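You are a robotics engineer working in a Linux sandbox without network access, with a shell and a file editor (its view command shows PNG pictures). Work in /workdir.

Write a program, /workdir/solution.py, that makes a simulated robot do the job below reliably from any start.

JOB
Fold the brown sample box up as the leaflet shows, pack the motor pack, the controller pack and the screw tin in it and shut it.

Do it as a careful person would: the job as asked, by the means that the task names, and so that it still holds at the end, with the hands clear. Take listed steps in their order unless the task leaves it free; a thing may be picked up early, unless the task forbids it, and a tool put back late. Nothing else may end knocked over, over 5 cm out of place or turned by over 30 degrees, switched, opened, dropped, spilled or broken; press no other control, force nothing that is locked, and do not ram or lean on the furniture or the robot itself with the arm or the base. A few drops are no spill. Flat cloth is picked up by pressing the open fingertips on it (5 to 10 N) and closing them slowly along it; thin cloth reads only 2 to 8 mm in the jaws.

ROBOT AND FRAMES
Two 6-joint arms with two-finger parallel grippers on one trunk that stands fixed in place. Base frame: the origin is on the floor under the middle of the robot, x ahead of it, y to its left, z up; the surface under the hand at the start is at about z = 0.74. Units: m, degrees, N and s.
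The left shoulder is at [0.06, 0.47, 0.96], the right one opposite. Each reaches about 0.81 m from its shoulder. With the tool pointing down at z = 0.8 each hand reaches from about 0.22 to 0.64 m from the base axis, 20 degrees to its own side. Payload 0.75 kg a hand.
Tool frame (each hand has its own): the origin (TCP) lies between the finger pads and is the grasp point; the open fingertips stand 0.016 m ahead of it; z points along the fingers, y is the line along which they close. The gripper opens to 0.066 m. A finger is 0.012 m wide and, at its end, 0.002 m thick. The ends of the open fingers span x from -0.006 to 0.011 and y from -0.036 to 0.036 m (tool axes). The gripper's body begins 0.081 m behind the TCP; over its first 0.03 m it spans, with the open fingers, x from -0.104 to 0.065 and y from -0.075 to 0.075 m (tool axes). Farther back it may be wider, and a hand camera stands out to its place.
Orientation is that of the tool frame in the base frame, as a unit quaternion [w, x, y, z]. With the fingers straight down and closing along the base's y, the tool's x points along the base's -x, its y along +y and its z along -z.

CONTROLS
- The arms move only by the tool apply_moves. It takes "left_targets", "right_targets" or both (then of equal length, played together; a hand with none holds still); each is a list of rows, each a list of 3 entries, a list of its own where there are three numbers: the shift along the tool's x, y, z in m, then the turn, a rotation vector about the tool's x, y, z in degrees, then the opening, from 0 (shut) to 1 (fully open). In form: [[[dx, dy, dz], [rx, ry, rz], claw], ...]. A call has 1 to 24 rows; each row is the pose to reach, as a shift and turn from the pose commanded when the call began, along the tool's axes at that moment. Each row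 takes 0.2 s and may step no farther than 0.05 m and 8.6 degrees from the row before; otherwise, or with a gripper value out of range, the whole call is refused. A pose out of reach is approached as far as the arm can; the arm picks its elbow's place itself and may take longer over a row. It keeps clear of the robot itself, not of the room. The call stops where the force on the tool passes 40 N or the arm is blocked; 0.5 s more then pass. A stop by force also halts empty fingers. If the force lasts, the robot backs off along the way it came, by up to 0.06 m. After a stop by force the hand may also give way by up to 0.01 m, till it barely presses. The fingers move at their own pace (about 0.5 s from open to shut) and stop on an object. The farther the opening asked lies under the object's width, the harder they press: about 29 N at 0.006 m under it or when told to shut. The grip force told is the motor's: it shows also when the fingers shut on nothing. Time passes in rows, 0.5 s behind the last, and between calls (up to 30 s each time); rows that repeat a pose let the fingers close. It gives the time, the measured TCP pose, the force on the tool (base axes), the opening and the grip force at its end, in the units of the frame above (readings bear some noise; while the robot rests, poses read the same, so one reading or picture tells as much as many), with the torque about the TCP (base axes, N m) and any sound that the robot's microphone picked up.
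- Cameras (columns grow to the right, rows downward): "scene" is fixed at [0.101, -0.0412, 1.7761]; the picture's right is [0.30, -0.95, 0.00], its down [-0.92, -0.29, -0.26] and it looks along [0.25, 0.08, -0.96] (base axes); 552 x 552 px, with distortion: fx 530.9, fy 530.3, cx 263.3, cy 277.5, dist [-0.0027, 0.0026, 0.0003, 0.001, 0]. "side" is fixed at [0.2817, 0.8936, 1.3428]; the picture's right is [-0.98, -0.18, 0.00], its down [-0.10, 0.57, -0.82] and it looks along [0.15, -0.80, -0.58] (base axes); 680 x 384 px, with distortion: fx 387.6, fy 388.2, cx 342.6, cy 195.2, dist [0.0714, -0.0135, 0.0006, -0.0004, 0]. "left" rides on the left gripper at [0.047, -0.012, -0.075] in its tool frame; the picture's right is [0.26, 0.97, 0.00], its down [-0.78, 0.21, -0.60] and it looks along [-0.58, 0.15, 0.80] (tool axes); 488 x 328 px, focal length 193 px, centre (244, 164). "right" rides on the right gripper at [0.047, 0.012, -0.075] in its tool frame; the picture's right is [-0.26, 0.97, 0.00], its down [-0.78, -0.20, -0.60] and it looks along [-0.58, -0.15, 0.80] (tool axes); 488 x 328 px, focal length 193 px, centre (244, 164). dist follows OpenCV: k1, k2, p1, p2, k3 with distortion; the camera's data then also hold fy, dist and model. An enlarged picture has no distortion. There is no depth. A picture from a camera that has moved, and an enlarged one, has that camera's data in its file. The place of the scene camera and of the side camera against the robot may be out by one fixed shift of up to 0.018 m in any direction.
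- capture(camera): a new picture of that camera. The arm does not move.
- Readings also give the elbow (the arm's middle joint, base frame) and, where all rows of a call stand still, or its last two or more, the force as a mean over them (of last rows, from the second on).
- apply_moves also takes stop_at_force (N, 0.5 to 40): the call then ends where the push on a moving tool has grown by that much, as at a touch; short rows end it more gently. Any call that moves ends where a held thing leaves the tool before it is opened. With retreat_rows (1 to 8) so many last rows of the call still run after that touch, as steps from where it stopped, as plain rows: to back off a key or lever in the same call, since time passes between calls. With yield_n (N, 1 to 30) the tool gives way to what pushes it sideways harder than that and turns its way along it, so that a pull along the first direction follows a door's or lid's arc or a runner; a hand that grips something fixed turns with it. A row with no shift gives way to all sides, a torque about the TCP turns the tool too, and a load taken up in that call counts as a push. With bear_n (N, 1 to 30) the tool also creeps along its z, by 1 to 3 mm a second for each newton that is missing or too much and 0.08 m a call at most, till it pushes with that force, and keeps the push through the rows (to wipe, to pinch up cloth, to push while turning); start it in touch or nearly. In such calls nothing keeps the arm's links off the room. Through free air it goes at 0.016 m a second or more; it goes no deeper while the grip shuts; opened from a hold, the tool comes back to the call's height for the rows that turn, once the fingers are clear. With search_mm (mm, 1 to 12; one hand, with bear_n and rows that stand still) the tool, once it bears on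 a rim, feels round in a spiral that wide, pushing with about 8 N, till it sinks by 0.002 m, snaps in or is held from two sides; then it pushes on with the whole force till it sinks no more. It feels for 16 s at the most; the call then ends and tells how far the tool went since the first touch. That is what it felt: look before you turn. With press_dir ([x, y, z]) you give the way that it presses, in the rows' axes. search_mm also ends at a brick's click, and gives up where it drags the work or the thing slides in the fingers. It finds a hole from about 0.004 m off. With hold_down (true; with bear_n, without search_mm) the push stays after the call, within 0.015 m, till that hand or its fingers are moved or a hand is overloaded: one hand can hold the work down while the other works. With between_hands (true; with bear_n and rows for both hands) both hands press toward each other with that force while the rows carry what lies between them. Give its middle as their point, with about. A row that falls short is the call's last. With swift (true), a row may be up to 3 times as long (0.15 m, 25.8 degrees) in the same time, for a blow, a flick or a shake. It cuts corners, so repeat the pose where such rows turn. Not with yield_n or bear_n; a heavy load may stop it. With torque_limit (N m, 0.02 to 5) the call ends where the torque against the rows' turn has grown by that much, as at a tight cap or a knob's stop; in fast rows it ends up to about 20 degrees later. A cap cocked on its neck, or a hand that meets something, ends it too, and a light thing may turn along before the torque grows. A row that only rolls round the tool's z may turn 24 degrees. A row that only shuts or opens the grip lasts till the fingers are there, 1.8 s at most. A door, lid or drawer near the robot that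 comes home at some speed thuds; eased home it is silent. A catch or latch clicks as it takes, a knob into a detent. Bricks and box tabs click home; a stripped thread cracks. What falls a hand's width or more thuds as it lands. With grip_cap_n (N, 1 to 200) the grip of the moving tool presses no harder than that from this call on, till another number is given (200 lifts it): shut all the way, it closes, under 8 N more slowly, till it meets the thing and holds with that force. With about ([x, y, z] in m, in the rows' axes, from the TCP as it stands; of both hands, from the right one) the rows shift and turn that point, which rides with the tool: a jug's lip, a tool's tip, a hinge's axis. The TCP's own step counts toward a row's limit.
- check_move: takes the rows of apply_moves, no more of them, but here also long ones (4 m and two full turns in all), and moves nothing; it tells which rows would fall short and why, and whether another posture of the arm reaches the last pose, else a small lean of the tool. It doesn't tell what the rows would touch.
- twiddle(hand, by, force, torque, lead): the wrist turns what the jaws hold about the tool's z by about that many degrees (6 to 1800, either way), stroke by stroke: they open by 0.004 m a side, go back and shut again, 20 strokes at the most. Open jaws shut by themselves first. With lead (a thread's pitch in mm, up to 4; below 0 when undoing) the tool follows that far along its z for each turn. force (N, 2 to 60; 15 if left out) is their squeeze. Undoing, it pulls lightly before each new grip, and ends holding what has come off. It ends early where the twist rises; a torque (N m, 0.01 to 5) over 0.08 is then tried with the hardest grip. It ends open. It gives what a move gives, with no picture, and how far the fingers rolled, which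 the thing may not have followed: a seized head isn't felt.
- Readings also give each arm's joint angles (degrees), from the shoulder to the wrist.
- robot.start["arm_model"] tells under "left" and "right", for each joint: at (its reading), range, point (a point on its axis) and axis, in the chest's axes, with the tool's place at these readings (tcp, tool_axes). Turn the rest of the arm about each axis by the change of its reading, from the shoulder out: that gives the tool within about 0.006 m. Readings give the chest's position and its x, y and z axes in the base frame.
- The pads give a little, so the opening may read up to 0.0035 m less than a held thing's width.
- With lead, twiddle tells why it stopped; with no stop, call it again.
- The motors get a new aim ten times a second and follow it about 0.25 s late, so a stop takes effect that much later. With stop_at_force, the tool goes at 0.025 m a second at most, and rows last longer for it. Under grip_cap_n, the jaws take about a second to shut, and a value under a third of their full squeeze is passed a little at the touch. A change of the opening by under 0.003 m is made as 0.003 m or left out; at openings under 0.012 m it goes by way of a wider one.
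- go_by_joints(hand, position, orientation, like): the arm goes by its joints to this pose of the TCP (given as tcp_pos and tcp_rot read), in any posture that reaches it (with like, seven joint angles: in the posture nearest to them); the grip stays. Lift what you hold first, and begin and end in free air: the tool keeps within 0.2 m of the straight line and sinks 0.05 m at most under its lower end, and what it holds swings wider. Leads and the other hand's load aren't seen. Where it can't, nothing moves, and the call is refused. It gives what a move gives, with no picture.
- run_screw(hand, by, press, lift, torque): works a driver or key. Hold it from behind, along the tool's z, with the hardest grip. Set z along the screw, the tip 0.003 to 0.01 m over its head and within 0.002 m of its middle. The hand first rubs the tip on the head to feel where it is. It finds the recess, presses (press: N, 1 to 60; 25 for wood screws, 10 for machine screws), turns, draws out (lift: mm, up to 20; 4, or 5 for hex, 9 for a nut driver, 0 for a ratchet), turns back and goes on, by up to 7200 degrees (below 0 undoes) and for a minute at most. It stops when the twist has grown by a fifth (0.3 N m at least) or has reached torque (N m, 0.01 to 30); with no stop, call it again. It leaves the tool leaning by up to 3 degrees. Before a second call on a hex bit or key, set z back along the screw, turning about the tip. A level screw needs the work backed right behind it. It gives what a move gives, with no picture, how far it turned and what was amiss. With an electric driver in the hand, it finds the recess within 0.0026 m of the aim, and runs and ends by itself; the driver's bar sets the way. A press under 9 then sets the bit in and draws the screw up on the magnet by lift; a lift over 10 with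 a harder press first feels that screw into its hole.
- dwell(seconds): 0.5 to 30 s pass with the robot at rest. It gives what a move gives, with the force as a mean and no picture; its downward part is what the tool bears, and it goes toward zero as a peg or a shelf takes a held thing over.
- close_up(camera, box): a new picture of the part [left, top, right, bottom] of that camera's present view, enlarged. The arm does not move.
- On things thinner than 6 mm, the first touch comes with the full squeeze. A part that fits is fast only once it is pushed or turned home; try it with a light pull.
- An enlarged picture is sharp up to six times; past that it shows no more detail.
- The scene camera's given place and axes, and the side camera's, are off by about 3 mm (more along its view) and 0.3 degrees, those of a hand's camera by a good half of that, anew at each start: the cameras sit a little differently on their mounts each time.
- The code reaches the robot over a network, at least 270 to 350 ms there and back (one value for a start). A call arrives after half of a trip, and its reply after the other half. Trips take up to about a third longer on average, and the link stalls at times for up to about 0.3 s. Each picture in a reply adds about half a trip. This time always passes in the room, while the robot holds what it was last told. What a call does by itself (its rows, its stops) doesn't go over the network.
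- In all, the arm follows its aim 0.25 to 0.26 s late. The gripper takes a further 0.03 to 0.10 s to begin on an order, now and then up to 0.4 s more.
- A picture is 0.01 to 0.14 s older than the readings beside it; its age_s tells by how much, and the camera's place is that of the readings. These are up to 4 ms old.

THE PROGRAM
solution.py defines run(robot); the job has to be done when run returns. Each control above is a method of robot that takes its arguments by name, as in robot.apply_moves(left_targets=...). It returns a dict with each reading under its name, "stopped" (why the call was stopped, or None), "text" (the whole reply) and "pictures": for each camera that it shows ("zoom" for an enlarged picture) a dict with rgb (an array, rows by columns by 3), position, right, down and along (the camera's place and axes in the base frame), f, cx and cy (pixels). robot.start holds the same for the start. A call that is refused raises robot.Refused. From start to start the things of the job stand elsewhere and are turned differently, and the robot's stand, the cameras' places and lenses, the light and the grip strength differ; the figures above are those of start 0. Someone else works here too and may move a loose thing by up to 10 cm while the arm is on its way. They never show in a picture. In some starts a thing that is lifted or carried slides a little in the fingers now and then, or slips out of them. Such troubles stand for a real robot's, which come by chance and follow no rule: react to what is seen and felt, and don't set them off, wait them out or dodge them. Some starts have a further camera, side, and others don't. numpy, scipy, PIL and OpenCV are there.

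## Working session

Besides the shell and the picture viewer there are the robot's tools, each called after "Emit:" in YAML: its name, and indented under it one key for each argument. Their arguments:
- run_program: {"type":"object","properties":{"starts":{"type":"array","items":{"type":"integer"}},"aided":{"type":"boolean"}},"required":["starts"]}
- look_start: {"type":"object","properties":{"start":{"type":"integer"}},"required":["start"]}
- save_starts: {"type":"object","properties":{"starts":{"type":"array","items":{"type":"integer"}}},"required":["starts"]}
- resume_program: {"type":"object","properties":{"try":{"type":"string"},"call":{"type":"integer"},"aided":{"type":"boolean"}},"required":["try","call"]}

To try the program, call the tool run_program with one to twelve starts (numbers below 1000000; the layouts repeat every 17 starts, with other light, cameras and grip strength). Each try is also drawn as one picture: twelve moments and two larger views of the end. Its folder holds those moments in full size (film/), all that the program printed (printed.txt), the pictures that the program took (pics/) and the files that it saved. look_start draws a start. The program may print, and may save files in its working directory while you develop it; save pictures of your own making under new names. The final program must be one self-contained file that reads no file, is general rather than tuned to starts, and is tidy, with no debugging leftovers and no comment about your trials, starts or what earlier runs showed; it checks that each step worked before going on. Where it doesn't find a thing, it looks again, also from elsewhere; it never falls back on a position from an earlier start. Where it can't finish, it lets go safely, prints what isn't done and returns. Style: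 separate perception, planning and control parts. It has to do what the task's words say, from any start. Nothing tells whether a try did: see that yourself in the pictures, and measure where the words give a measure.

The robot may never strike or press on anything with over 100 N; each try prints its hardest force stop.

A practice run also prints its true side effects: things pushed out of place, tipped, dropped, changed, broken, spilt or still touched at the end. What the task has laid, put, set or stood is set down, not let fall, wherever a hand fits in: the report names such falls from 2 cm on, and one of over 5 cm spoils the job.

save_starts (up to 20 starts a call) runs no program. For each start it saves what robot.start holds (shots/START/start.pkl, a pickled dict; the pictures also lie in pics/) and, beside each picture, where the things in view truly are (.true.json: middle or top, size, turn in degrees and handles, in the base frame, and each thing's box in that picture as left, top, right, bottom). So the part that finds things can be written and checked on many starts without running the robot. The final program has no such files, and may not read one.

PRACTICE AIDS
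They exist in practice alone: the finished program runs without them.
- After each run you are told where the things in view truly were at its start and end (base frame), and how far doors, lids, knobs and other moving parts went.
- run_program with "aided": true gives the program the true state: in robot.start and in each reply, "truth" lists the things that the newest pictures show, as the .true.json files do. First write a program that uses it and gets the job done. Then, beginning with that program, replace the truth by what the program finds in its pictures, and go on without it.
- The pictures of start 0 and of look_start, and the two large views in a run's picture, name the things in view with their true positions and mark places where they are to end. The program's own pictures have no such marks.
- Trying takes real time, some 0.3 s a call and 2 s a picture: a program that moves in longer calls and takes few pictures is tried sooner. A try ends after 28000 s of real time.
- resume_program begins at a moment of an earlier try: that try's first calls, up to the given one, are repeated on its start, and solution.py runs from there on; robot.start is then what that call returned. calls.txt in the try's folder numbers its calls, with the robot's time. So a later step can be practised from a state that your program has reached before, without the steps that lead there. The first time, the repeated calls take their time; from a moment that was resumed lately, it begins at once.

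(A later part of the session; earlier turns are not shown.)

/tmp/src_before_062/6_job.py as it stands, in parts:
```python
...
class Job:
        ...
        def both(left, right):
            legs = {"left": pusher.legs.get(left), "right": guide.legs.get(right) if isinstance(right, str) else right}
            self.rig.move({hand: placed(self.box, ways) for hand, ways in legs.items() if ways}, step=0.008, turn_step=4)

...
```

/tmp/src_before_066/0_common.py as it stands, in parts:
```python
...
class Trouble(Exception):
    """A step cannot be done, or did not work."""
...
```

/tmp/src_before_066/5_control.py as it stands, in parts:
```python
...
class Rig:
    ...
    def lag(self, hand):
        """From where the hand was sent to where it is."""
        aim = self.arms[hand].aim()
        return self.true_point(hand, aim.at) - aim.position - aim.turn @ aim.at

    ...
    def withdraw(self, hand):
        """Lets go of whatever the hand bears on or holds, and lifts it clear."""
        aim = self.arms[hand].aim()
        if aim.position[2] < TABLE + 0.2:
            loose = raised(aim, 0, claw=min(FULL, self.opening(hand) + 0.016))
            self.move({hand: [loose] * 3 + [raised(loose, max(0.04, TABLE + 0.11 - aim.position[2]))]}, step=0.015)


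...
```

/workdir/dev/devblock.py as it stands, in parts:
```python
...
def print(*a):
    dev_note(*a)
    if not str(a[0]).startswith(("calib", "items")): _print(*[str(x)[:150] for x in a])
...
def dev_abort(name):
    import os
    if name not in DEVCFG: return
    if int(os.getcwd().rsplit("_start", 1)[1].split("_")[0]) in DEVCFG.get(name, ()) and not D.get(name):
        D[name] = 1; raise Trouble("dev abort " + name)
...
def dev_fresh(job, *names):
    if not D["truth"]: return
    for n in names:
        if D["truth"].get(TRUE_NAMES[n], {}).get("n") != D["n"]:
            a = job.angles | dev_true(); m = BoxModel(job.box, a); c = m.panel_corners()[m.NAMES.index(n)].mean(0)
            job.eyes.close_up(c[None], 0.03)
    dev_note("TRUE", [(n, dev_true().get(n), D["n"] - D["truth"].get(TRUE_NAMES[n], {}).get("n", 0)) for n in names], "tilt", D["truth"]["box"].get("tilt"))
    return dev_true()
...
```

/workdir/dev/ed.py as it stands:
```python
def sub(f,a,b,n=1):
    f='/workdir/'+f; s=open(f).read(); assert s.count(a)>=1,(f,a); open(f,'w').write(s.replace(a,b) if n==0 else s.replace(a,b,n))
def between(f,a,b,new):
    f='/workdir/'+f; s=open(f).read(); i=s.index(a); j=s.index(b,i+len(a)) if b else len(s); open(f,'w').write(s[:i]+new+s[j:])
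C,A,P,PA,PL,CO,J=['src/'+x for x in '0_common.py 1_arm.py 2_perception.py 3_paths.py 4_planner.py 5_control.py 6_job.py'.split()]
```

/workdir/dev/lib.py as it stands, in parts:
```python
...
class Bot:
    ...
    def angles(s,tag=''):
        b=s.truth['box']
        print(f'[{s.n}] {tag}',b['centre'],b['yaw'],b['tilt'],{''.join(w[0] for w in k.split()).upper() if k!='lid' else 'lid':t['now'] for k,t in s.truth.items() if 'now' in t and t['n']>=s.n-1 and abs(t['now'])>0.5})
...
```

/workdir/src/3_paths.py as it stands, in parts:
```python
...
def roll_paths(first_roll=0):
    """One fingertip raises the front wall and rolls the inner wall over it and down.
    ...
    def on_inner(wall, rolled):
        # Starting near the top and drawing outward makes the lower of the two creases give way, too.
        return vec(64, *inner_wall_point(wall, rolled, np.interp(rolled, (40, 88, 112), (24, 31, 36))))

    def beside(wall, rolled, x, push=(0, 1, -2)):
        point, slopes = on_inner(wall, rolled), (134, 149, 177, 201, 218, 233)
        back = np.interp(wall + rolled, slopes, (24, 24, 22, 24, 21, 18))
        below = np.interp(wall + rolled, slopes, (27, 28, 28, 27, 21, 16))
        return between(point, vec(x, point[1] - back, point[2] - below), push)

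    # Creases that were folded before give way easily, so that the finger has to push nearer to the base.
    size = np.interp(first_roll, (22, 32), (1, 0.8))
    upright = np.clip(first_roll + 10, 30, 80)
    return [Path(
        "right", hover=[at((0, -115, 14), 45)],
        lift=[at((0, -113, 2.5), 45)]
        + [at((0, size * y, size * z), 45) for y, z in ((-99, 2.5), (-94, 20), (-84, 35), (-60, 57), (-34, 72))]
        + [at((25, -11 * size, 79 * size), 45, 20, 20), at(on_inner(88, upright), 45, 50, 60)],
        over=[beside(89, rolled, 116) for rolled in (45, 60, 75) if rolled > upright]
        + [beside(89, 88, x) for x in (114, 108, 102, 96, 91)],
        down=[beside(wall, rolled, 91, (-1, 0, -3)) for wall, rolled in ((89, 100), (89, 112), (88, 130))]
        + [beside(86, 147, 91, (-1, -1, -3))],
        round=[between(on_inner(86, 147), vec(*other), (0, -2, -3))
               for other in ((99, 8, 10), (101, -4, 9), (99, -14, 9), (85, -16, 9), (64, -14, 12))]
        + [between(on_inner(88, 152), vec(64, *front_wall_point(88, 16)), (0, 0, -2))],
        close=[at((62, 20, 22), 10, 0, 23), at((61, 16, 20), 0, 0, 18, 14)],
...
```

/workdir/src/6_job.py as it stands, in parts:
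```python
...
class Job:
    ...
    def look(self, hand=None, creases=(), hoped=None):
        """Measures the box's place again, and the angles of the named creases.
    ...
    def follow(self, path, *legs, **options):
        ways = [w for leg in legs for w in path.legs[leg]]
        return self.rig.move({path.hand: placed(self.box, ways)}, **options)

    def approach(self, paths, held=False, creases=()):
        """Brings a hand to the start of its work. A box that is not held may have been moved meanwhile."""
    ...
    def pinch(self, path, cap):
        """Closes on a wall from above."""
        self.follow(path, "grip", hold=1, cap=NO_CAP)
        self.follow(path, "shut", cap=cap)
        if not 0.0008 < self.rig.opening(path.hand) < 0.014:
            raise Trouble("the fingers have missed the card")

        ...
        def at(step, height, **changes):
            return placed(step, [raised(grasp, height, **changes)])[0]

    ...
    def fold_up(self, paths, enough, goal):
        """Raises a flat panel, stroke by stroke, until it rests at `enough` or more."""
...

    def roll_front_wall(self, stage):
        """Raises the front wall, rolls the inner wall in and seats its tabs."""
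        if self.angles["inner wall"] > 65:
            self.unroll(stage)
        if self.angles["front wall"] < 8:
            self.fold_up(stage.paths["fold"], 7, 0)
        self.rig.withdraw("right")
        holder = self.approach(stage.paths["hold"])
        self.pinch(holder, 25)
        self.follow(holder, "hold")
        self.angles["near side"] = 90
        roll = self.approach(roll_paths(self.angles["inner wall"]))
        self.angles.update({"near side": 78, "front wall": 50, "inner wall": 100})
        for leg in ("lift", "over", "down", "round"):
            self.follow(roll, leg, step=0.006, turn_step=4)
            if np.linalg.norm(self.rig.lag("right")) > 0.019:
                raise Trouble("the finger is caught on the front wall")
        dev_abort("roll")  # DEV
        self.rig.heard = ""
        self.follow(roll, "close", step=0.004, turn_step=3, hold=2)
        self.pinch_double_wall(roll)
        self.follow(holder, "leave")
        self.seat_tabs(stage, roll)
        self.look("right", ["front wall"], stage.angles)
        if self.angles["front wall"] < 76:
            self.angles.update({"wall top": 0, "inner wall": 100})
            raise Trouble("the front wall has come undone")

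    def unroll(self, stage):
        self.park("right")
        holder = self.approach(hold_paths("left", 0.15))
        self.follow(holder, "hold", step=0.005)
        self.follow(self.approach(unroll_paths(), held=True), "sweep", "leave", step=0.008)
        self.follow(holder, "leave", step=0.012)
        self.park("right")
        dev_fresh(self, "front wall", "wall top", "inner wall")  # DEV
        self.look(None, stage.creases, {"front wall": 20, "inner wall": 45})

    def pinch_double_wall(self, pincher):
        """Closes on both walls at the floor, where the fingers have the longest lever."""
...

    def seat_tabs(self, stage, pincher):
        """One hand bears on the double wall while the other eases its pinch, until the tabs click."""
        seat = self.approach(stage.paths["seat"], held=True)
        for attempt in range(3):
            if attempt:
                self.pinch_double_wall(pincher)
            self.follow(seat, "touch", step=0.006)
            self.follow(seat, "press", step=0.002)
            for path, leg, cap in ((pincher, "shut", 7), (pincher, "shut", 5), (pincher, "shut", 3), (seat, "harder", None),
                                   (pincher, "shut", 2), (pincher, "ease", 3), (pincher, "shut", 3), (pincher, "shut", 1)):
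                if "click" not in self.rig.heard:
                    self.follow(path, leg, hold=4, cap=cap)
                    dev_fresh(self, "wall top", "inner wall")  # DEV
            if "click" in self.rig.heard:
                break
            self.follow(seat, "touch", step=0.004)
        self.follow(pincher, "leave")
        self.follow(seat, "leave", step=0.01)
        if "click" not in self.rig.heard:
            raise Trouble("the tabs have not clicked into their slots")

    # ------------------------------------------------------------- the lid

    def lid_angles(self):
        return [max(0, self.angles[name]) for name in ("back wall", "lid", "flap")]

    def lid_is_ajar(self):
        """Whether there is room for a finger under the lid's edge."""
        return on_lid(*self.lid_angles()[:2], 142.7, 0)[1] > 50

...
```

```bash
cd /workdir; cp -r src /tmp/src_before_068; python3 - <<'E'
import sys; sys.path.insert(0,'dev')
from ed import *
sub(PA,'np.interp(rolled, (40, 88, 112), (24, 31, 36))','np.interp(rolled, (40, 88, 112), (28, 33, 36))')
sub(PA,'((-99, 2.5), (-94, 20), (-84, 35), (-60, 57), (-34, 72))]','((-99, 2.5), (-94, 20), (-85, 36), (-64, 62), (-37, 79))]')
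sub(PA,'at((25, -11 * size, 79 * size), 45, 20, 20)','at((25, -11 * size, 83 * size), 45, 20, 20)')
sub(PA,'size = np.interp(first_roll, (22, 32), (1, 0.8))','size = np.interp(first_roll, (22, 32), (1, 0.76))')
between(J,'    def roll_front_wall(self, stage):','    def unroll(self, stage):','''    def roll_front_wall(self, stage):
        """Only its tabs can keep the front wall upright, so both the sound and the sight are checked."""
        if self.angles["front wall"] < 76:
            self.rig.heard = ""
        if not self.has_clicked():
            self.seat_tabs(stage, self.roll_in(stage))
        self.look("right", ["front wall"], stage.angles)
        if self.angles["front wall"] < 76:
            self.angles.update({"wall top": 0, "inner wall": 100})
            raise Trouble("the front wall has come undone")

    def has_clicked(self):
        return "click" in self.rig.heard

    def roll_in(self, stage):
        """Raises the front wall and rolls the inner wall in. Returns the path of the hand that then pinches both."""
        if self.angles["inner wall"] > 65 and self.angles["front wall"] < 76:
            self.unroll(stage)
        if self.angles["front wall"] < 8:
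            self.fold_up(stage.paths["fold"], 7, 0)
        self.rig.withdraw("right")
        holder = self.approach(stage.paths["hold"])
        self.pinch(holder, 25)
        self.follow(holder, "hold")
        self.angles["near side"] = 90
        roll = self.approach(roll_paths(self.angles["inner wall"]))
        self.angles.update({"near side": 78, "front wall": 50, "inner wall": 100})
        for leg, most in (("lift", 0.019), ("over", 0.022), ("down", 0.032), ("round", 0.021)):
            self.follow(roll, leg, step=0.006, turn_step=4)
            if np.linalg.norm(self.rig.lag("right")) > most:
                raise Trouble("the finger is caught on the front wall")
        dev_abort("roll")  # DEV
        self.follow(roll, "close", step=0.004, turn_step=3, hold=2)
        self.pinch_double_wall(roll)
        self.follow(holder, "leave")
        return roll

''')
between(J,'    def seat_tabs(self, stage, pincher):','    # ------------------------------------------------------------- the lid','''    def seat_tabs(self, stage, pincher):
        """One hand bears on the double wall while the other eases and renews its pinch, until the tabs click."""
        seat = self.approach(stage.paths["seat"], held=True)
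        moves = ([(pincher, "shut", 7), (pincher, "shut", 5), (pincher, "shut", 3), (seat, "harder", None)]
                 + 4 * [(pincher, "ease", 6), (pincher, "shut", 6)])
        for attempt in range(3):
            try:
                if attempt:
                    self.follow(seat, "touch", step=0.004)
                    self.pinch_double_wall(pincher)
                self.follow(seat, "touch", step=0.006)
                self.follow(seat, "press", step=0.002)
                for path, leg, cap in moves:
                    if not self.has_clicked():
                        self.follow(path, leg, hold=4, cap=cap)
                        dev_fresh(self, "wall top", "inner wall")  # DEV
            except Trouble as trouble:
                print(f"seating the tabs: {trouble}")
            if self.has_clicked():
                break
        self.follow(pincher, "leave")
        self.follow(seat, "leave", step=0.01)
        if not self.has_clicked():
            raise Trouble("the tabs have not clicked into their slots")

''')
E
cat dev/ed.py | head -30; python3 build.py 'stand={41:"screw tin",43:"motor pack"}'; grep -n "def roll_front_wall\|def unroll\|def seat_tabs\|def lid_angles\|def pinch_double\|the lid$" src/6_job.py; cat src/4_planner.py
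```

```text
def sub(f,a,b,n=1):
    f='/workdir/'+f; s=open(f).read(); assert s.count(a)>=1,(f,a); open(f,'w').write(s.replace(a,b) if n==0 else s.replace(a,b,n))
def between(f,a,b,new):
    f='/workdir/'+f; s=open(f).read(); i=s.index(a); j=s.index(b,i+len(a)) if b else len(s); open(f,'w').write(s[:i]+new+s[j:])
C,A,P,PA,PL,CO,J=['src/'+x for x in '0_common.py 1_arm.py 2_perception.py 3_paths.py 4_planner.py 5_control.py 6_job.py'.split()]
2887 lines
457:    def roll_front_wall(self, stage):
494:    def unroll(self, stage):
504:    def pinch_double_wall(self, pincher):
516:    def seat_tabs(self, stage, pincher):
541:    # ------------------------------------------------------------- the lid
543:    def lid_angles(self):
# =============================================================================
# Planning: where the box and the things are to lie, and how the hands get there
# =============================================================================

# A stage of the job: the paths that it needs (one of each list), the angles that it leaves,
# and the creases to measure when it has gone wrong.
Stage = namedtuple("Stage", "name paths angles creases")


def plan_stages():
    def fold(name, along, length, roll, angle):
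        return Stage(name, {"fold": astride_paths("left", name, along, length, roll)}, {name: angle}, [name])

    def ears(name, hold, end, paths, angle):
        names = [f"{side} {end} ear" for side in SIDES]
        return Stage(name, {"hold": hold, **dict(zip(names, paths))}, dict.fromkeys(names, angle), names)

    return [
        fold("far side", 0.02, 0.0493, 44, 75),
        fold("near side", -0.02, 0.0493, 44, 75),
        ears("back ears", hold_paths("right", -0.11), "back", [ear_paths("left", x, 1) for x in SIDES.values()], 75),
        ears("front ears", hold_paths("left", 0.15), "front", [ear_paths("right", x, -1) for x in SIDES.values()], 75),
        Stage("front wall", {"fold": astride_paths("right", "inner wall", 0, 0.046, 40),
                             "hold": [side_grip_path("left", -1, 0.03, 25, spin, 10) for spin in (90, -90)],
                             "roll": roll_paths(), "seat": seat_paths()},
              {"front wall": 89, "wall top": 86, "inner wall": 94, "far side": 90, "near side": 90,
               "far front ear": 90, "near front ear": 90}, ["front wall", "inner wall"]),
        ears("ears tucked", top_press_paths(), "back", [tuck_paths(x) for x in SIDES.values()], 88),
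        fold("near wing", -0.013, 0.0395, 44, 93),
        fold("far wing", 0.013, 0.0395, 44, 93),
        fold("flap", 0, 0.0406, 35, 62),
        Stage("packing", {name: slot_paths(name) for name in ITEMS}, {}, []),
        Stage("lid", {"hold": front_grip_paths(), "raise": raise_paths(), "push": lid_push_paths(),
                      "guide": flap_push_paths()}, {"back wall": 90, "lid": 90, "flap": 90}, ["back wall", "lid"]),
    ]


def box_points(place, angles, cell=0.02):
    return thinned(BoxModel(place, angles).from_flat(RIMS.panel, RIMS.point), cell)


def footprint(place, angles):
    """Points on the table that lie under the box."""
    view = TopView.around(place, 0.34, 0.008)
    return view.points[view.fill(BoxModel(place, angles).panel_corners()) > 0]


def item_points(name, place):
    rim = item_rim(name)[0]
    return place.to_base(np.vstack([rim, rim * (0.5, 0.5, 1), rim * (1, 1, 0.4)]))


def spread(places, points):
    """Points given in a thing's own frame, for each of the places (rows of x, y, yaw)."""
    origins = np.insert(places[:, :2], 2, TABLE, 1)
    return points @ np.swapaxes(rot_z(places[:, 2]), 1, 2) + origins[:, None]


def passage(start, goal, step=0.02):
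    count = int(start.distance(goal) / step) + 2
    return [start.toward(goal, share) for share in np.linspace(0, 1, count)]


class Room:
    """Tells how much room paths leave to the arms' limits and the fixed things.

    Room is in mm; a degree left to a joint counts for two.
    """

    def __init__(self, linkages, table, leaflet):
        self.linkages, self.table, self.leaflet = linkages, table, leaflet

    def clearance(self, points):
        stand = np.maximum(points[..., 0] - STAND_FRONT, points[..., 2] - STAND_TOP)
        return np.minimum(stand + 0.01, self.leaflet.clearance(points)) / MM

    def of_path(self, path, places):
        places = np.array(places, float).reshape(-1, 3)
        joints, spare = self.linkages[path.hand].solve(spread(places, path.positions),
                                                       rot_z(places[:, 2])[:, None] @ path.turns)
        wraps = (np.abs(np.diff(joints, axis=1)) > 120).any((1, 2))
        room = np.where(wraps, -50, 2 * spare.min(1))
        hopeful = room > -20
        swept = spread(places[hopeful], path.swept)
        on_table = self.table.depth(swept[:, path.swept[:, 2] < 0.008]).min(1, initial=1) / MM + 15
        room[hopeful] = np.minimum.reduce([room[hopeful], self.clearance(swept).min(1), on_table])
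        return room

    def of_box(self, angles, places):
        points = spread(np.array(places), box_points(Place(0, 0, 0), angles) - TABLE * UP)
        tall = points[:, points[0, :, 2] > STAND_UNDER - 0.005]
        base = spread(np.array(places), np.insert(PANELS["base"].outline, 2, 0, 1))
        return np.minimum.reduce([self.leaflet.clearance(points).min(1) / MM + 5,
                                  self.clearance(tall).min(1, initial=99), self.table.depth(base).min(1) / MM + 15])

    def choose(self, paths, places):
        """The first path that has good room at all the places, else the one with the most."""
        rooms = [self.of_path(path, places).min() - 0.5 * k for k, path in enumerate(paths)]
        best = int(np.argmax(np.minimum(rooms, 16)))
        if rooms[best] + 0.5 * best < 0:
            raise Trouble("no hand has room to work there")
        return paths[best]


class BoxPlanner:
    """Chooses where the box lies in each stage, with as few moves as the room allows."""

    MOVE = 1.5
    BEST = Place(0.39, 0.02, -5)

    def __init__(self, room, stages):
        self.room, self.stages = room, stages
        self.shapes = [{}]
        for stage in stages:
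            self.shapes.append(self.shapes[-1] | stage.angles)
        self.drags, self.carries = drag_paths(), {side: carry_paths(side) for side in SIDES}
        self.spots = np.array(list(product(np.arange(0.35, 0.481, 0.01), np.arange(-0.1, 0.29, 0.02))))
        self.grid = np.array([(*spot, yaw) for spot in self.spots for yaw in range(-25, 21, 5)])
        self.least = np.zeros(len(stages) + 1)
        self.grid_costs = self.costs(self.grid, 0, learn=True)

    def stage_room(self, index, places):
        room = self.room.of_box(self.shapes[index], places)
        for paths in self.stages[index].paths.values():
            best = np.full(len(places), -99.0)
            for k, path in enumerate(paths):
                open_ = (room > 0) & (best < 25)
                if open_.any():
                    best[open_] = np.maximum(best[open_], self.room.of_path(path, places[open_]) - k // 2)
            room = np.minimum(room, best)
        return room

    def costs(self, places, first, learn=False):
        """For each stage from `first` on: the cost of the rest of the job, begun at the places."""
        odd = np.linalg.norm((places - self.BEST) * (1, 0.6, 0.002), axis=1)
        costs, ahead = {}, np.zeros(len(places))
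        for index in range(len(self.stages) - 1, first - 1, -1):
            room = self.stage_room(index, places)
            own = (np.maximum(22 - room, 0) / 12)**2 + odd + np.where(room < 3, 50, 0)
            costs[index] = ahead = own + np.minimum(ahead, self.least[index + 1] + self.MOVE)
            if learn:
                self.least[index] = ahead.min()
        return costs

    def movers(self, index):
        """The paths by which the box can be moved before a stage."""
        raised_sides = [side for side in ("near", "far") if f"{side} side" in self.shapes[index]]
        return [path for side in raised_sides for path in self.carries[side]] or self.drags

    def next_place(self, index, place):
        """Where to do a stage, and the path by which to move the box there (None to stay)."""
        staying = self.costs(np.array([place]), index)[index][0]
        if index == 0:
            places = np.insert(self.spots, 2, place.yaw, 1)
            costs = self.costs(places, 0)[0]
        else:
            places, costs = self.grid, self.grid_costs[index]
        costs = costs + self.MOVE + 2 * np.hypot(*(places[:, :2] - place[:2]).T)
        for k in np.argsort(costs)[:60]:
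            if costs[k] >= staying:
                break
            steps = passage(place, Place(*places[k]))
            room = self.room.of_box(self.shapes[index], steps)
            if room.min() >= min(room[0] - 1, 8):
                try:
                    return steps[-1], self.room.choose(self.movers(index), steps)
                except Trouble:
                    continue
        return place, None

    def needs(self, index, place):
        """What the stages from one on need, up to the packing."""
        areas, walls = [footprint(place, self.shapes[index])], None
        for k, stage in list(enumerate(self.stages))[index:]:
            goal = self.next_place(k, place)[0]
            points = [box_points(step, self.shapes[k]) for step in passage(place, goal, 0.03)]
            place = goal
            if stage.name == "packing":
                areas.append(np.vstack(points))
                walls = box_points(place, self.shapes[k], 0.008)
                break
            areas.append(np.vstack(points + [place.to_base(paths[0].swept) for paths in stage.paths.values()]))
        now, ever = (cKDTree(thinned(points[points[:, 2] < TABLE + 0.04, :2], 0.01))
                     for points in (np.vstack(areas[:2]), np.vstack(areas)))
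        return Needs(now, ever, cKDTree(walls[walls[:, 2] > TABLE + 0.007]))


# Points on the table that the box and the hands sweep in the next stage and in any, and the box's while it is packed.
Needs = namedtuple("Needs", "now ever walls")
# One move of a thing: the path, and its frame's places on the way.
Transfer = namedtuple("Transfer", "path steps")


class ItemPlanner:
    """Plans how a thing gets into its slot, or out of the way."""

    TILTS = (0, 10, -10, 20, -20, 35, -35)

    def __init__(self, room):
        self.room = room
        self.spots = np.array(list(product(np.arange(0.25, 0.66, 0.015), np.arange(-0.45, 0.15, 0.015))))
        self.spots = self.spots[room.table.depth(self.spots) > 0.045]
        self.spots = self.spots[room.leaflet.clearance(np.insert(self.spots, 2, TABLE, 1)) > 0.06]

    def awkwardness(self, spots):
        """How far spots lie outside the right hand's easy reach."""
        reach = np.linalg.norm(spots - self.room.linkages["right"].shoulder[:2], axis=-1)
        return np.maximum(reach - 0.57, 0) + np.maximum(0.3 - spots[..., 0], 0)

    def clear_of(self, path, places, *obstacles):
        """The room of a path, counting the loose things round it, too."""
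        places = np.array(places).reshape(-1, 3)
        room = self.room.of_path(path, places)
        for tree in obstacles:
            hopeful = room > -10
            gaps = tree.query(spread(places[hopeful], path.swept), distance_upper_bound=0.03)[0].min(1)
            room[hopeful] = np.minimum(room[hopeful], 2 * gaps / MM - 10)
        return room

    def grasps(self, name, place, obstacles, tilts=TILTS):
        """(cost, path, place of the path's frame) for the grasps that there is room for."""
        starts = [place._replace(yaw=place.yaw + spin) for spin in range(0, 360, ITEMS[name].period)]
        for hand, tilt in product(HANDS, tilts):
            path = grasp_path(hand, tilt)
            for start, room in zip(starts, self.clear_of(path, starts, obstacles)):
                if room > 4:
                    yield abs(tilt) / 20 + max(20 - room, 0) / 8 + (hand == "left"), path, start

    def first_possible(self, options):
        for _, path, start, goal in sorted(options, key=lambda option: option[0])[:80]:
            turn = wrap(goal.yaw - start.yaw)
            for yaw in (turn, turn - 360 * np.sign(turn)):
                steps = passage(start, goal._replace(yaw=start.yaw + yaw))
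                poses = np.array(steps)
                joints = self.room.linkages[path.hand].solve(
                    spread(poses, path.positions), rot_z(poses[:, 2])[:, None] @ path.turns)[0]
                if self.room.of_path(path, steps).min() > 2 and np.abs(np.diff(joints, axis=0)).max() < 60:
                    return Transfer(path, steps)
        return None

    @staticmethod
    def free_slot(name, taken):
        """The thing's own slot, or the spot nearest to it that is clear of the `taken` points (box frame)."""
        half = vec(ITEMS[name].width, ITEMS[name].length) / 2
        spots = np.array(list(product(np.arange(-0.12, 0.12, 0.004), repeat=2))) + SLOTS[name]
        inside = (spots - half > (-0.0625, -0.056)).all(1) & (spots + half < (0.0625, 0.064)).all(1)
        free = (np.abs(taken[:, None, :2] - spots) > half + (0.013, 0.004)).any(2).all(0)
        if not (inside & free).any():
            raise Trouble(f"there is no room for the {name}")
        return min(spots[inside & free], key=lambda spot: np.hypot(*(spot - SLOTS[name])))

    def into_box(self, name, place, box, obstacles):
        points = box.to_own(obstacles.data)
        slot = box.to_base((*self.free_slot(name, points[(np.abs(points[:, :2]) < (0.08, 0.06)).all(1)]), 0))
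        goals = [Place(*slot[:2], box.yaw + spin) for spin in (90, -90)]
        return self.first_possible([
            (cost + abs(wrap(goal.yaw - start.yaw)) / 120 + max(20 - room, 0) / 8, path, start, goal)
            for cost, path, start in self.grasps(name, place, obstacles, self.TILTS[:5])
            for goal, room in zip(goals, self.room.of_path(path, goals)) if room > 3])

    def topple(self, name, grasp, place, obstacles):
        """The path that tips a standing thing toward the side where there is more room."""
        paths = [topple_path(grasp, name, side) for side in (1, -1)]
        rooms = [self.clear_of(path, place, obstacles)[0] for path in paths]
        if max(rooms) < -5:
            raise Trouble(f"there is no room to lay the {name} flat")
        return paths[int(np.argmax(rooms))]

    def spot_costs(self, name, place, area, others, worst):
        """Prefers near spots that are well outside the area and easy for the right hand."""
        free, awkward = area.query(self.spots)[0] - item_radius(name), self.awkwardness(self.spots)
        apart = np.min([np.hypot(*(self.spots - other[:2]).T) for other in others] + [np.ones_like(free)], 0)
        way_there = np.hypot(*(self.spots - place[:2]).T)
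        costs = 60 * np.maximum(0.035 - free, 0) + 30 * np.maximum(0.11 - apart, 0) + 30 * awkward + 2 * way_there
        return np.where((free < 0.015) | (apart < 0.075) | (way_there < 0.015) | (awkward > worst), np.inf, costs)

    def aside(self, name, place, area, others, worst, obstacles, *walls):
        """A grasp that takes a thing out of an area, to a spot that is no more awkward than `worst`
        and where it can be taken again once the `walls` stand."""
        costs = self.spot_costs(name, place, area, others, worst)
        order = np.argsort(costs)[:min(np.isfinite(costs).sum(), 150)]
        options, best = [], {}
        for cost, path, start in self.grasps(name, place, obstacles) if order.size else ():
            best[path] = sorted(best.get(path, []) + [(cost, start)])[:2]
        for path, starts in best.items():
            for (cost, start), turn in product(starts, (0, 45, -45, 90, -90)):
                goals = np.insert(self.spots[order], 2, start.yaw + turn, 1)
                rooms = self.clear_of(path, goals, obstacles, *walls)
                options += [(cost + costs[order[k]] + abs(turn) / 120 + max(16 - rooms[k], 0) / 8, path, start, Place(*goals[k]))
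                            for k in np.flatnonzero(rooms > 6)[:4]]
        return self.first_possible(options)

    def nudge(self, name, place, area, obstacles):
        """Slides a thing that no hand can grasp toward the nearest spot where that is easy."""
        free, options = cKDTree(area), []
        easy = cKDTree(self.spots[(self.awkwardness(self.spots) == 0)
                                  & (free.query(self.spots)[0] > item_radius(name) + 0.025)])
        for heading, length in product(range(0, 360, 10), (0.03, 0.05, 0.08, 0.11, 0.15)):
            goal = Place(place.x + length * cos(heading), place.y + length * sin(heading), place.yaw)
            outlines = np.array([step.to_base(item_rim(name)[0])[:, :2] for step in passage(place, goal, 0.01)])
            gaps, left = free.query(outlines)[0].min(1), easy.query(goal[:2])[0]
            if (gaps[1:].min() > min(gaps[0] - 0.002, 0.008) and self.room.table.depth(vec(*goal)) > 0.03
                    and left < max(easy.query(place[:2])[0] - 0.01, 0.012)):
                options.append((30 * left + 2 * length, goal))
        moves = []
        for hand, tilt in product(HANDS, (0, 20, 35, 50, -20, -35)):
            path = nudge_path(hand, tilt, ITEMS[name].height)
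            starts = [place._replace(yaw=yaw) for yaw in range(0, 360, 20)]
            for start, room in zip(starts, self.clear_of(path, starts, obstacles)):
                moves += [(cost + abs(tilt) / 60 + max(20 - room, 0) / 8, path, start, goal._replace(yaw=start.yaw))
                          for cost, goal in sorted(options)[:8] if room > 4]
        return self.first_possible(moves)


def plan_route(linkage, start, goal, clearance):
    """Ways from one pose to another through free air, with the wrist turning as its joints allow.

    `clearance` gives the room in mm that points have.
    """
    ends = [linkage.solve(w.position, w.turn)[0] for w in (start, goal)]
    count = int(max(np.abs(ends[1] - ends[0]).max() / 10, np.linalg.norm(goal.position - start.position) / 0.03)) + 2
    shares = np.linspace(0, 1, count)[:, None]
    by_joints, turns = linkage.pose(ends[0] + shares * (ends[1] - ends[0]))
    claws = np.interp(shares[:, 0], (0, 1), (start.claw, goal.claw))
    bulge = np.minimum(3 * np.minimum(shares, 1 - shares), 1)
    best = (-np.inf, None)
    for rise, back, line in product((0, 0.03, 0.06, 0.1, 0.15), (0, 0.06, 0.12), (True, False)):
        positions = start.position + shares * (goal.position - start.position) if line else by_joints
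        positions = positions + bulge * vec(-back, 0, 0) + rise * UP
        joints, spare = linkage.solve(positions, turns)
        if spare[1:-1].min(initial=9) < 1 or np.abs(np.diff(joints, axis=0)).max() > 45:
            continue
        room = clearance(np.array([gripper_points(*pose) for pose in zip(positions, turns, claws)])).min(1)
        if rise and min(spare[0], spare[-1]) < 1:
            continue
        score = min(room.min(), 20) - 30 * rise - 20 * back - (not line)
        if score > best[0]:
            best = (score, [Way(*pose, np.zeros(3), goal.at) for pose in zip(positions, turns, claws)])
        if room.min() >= 20:
            break
    if best[0] < -8:
        raise Trouble("no free route for the hand")
    return best[1] + [goal]
```

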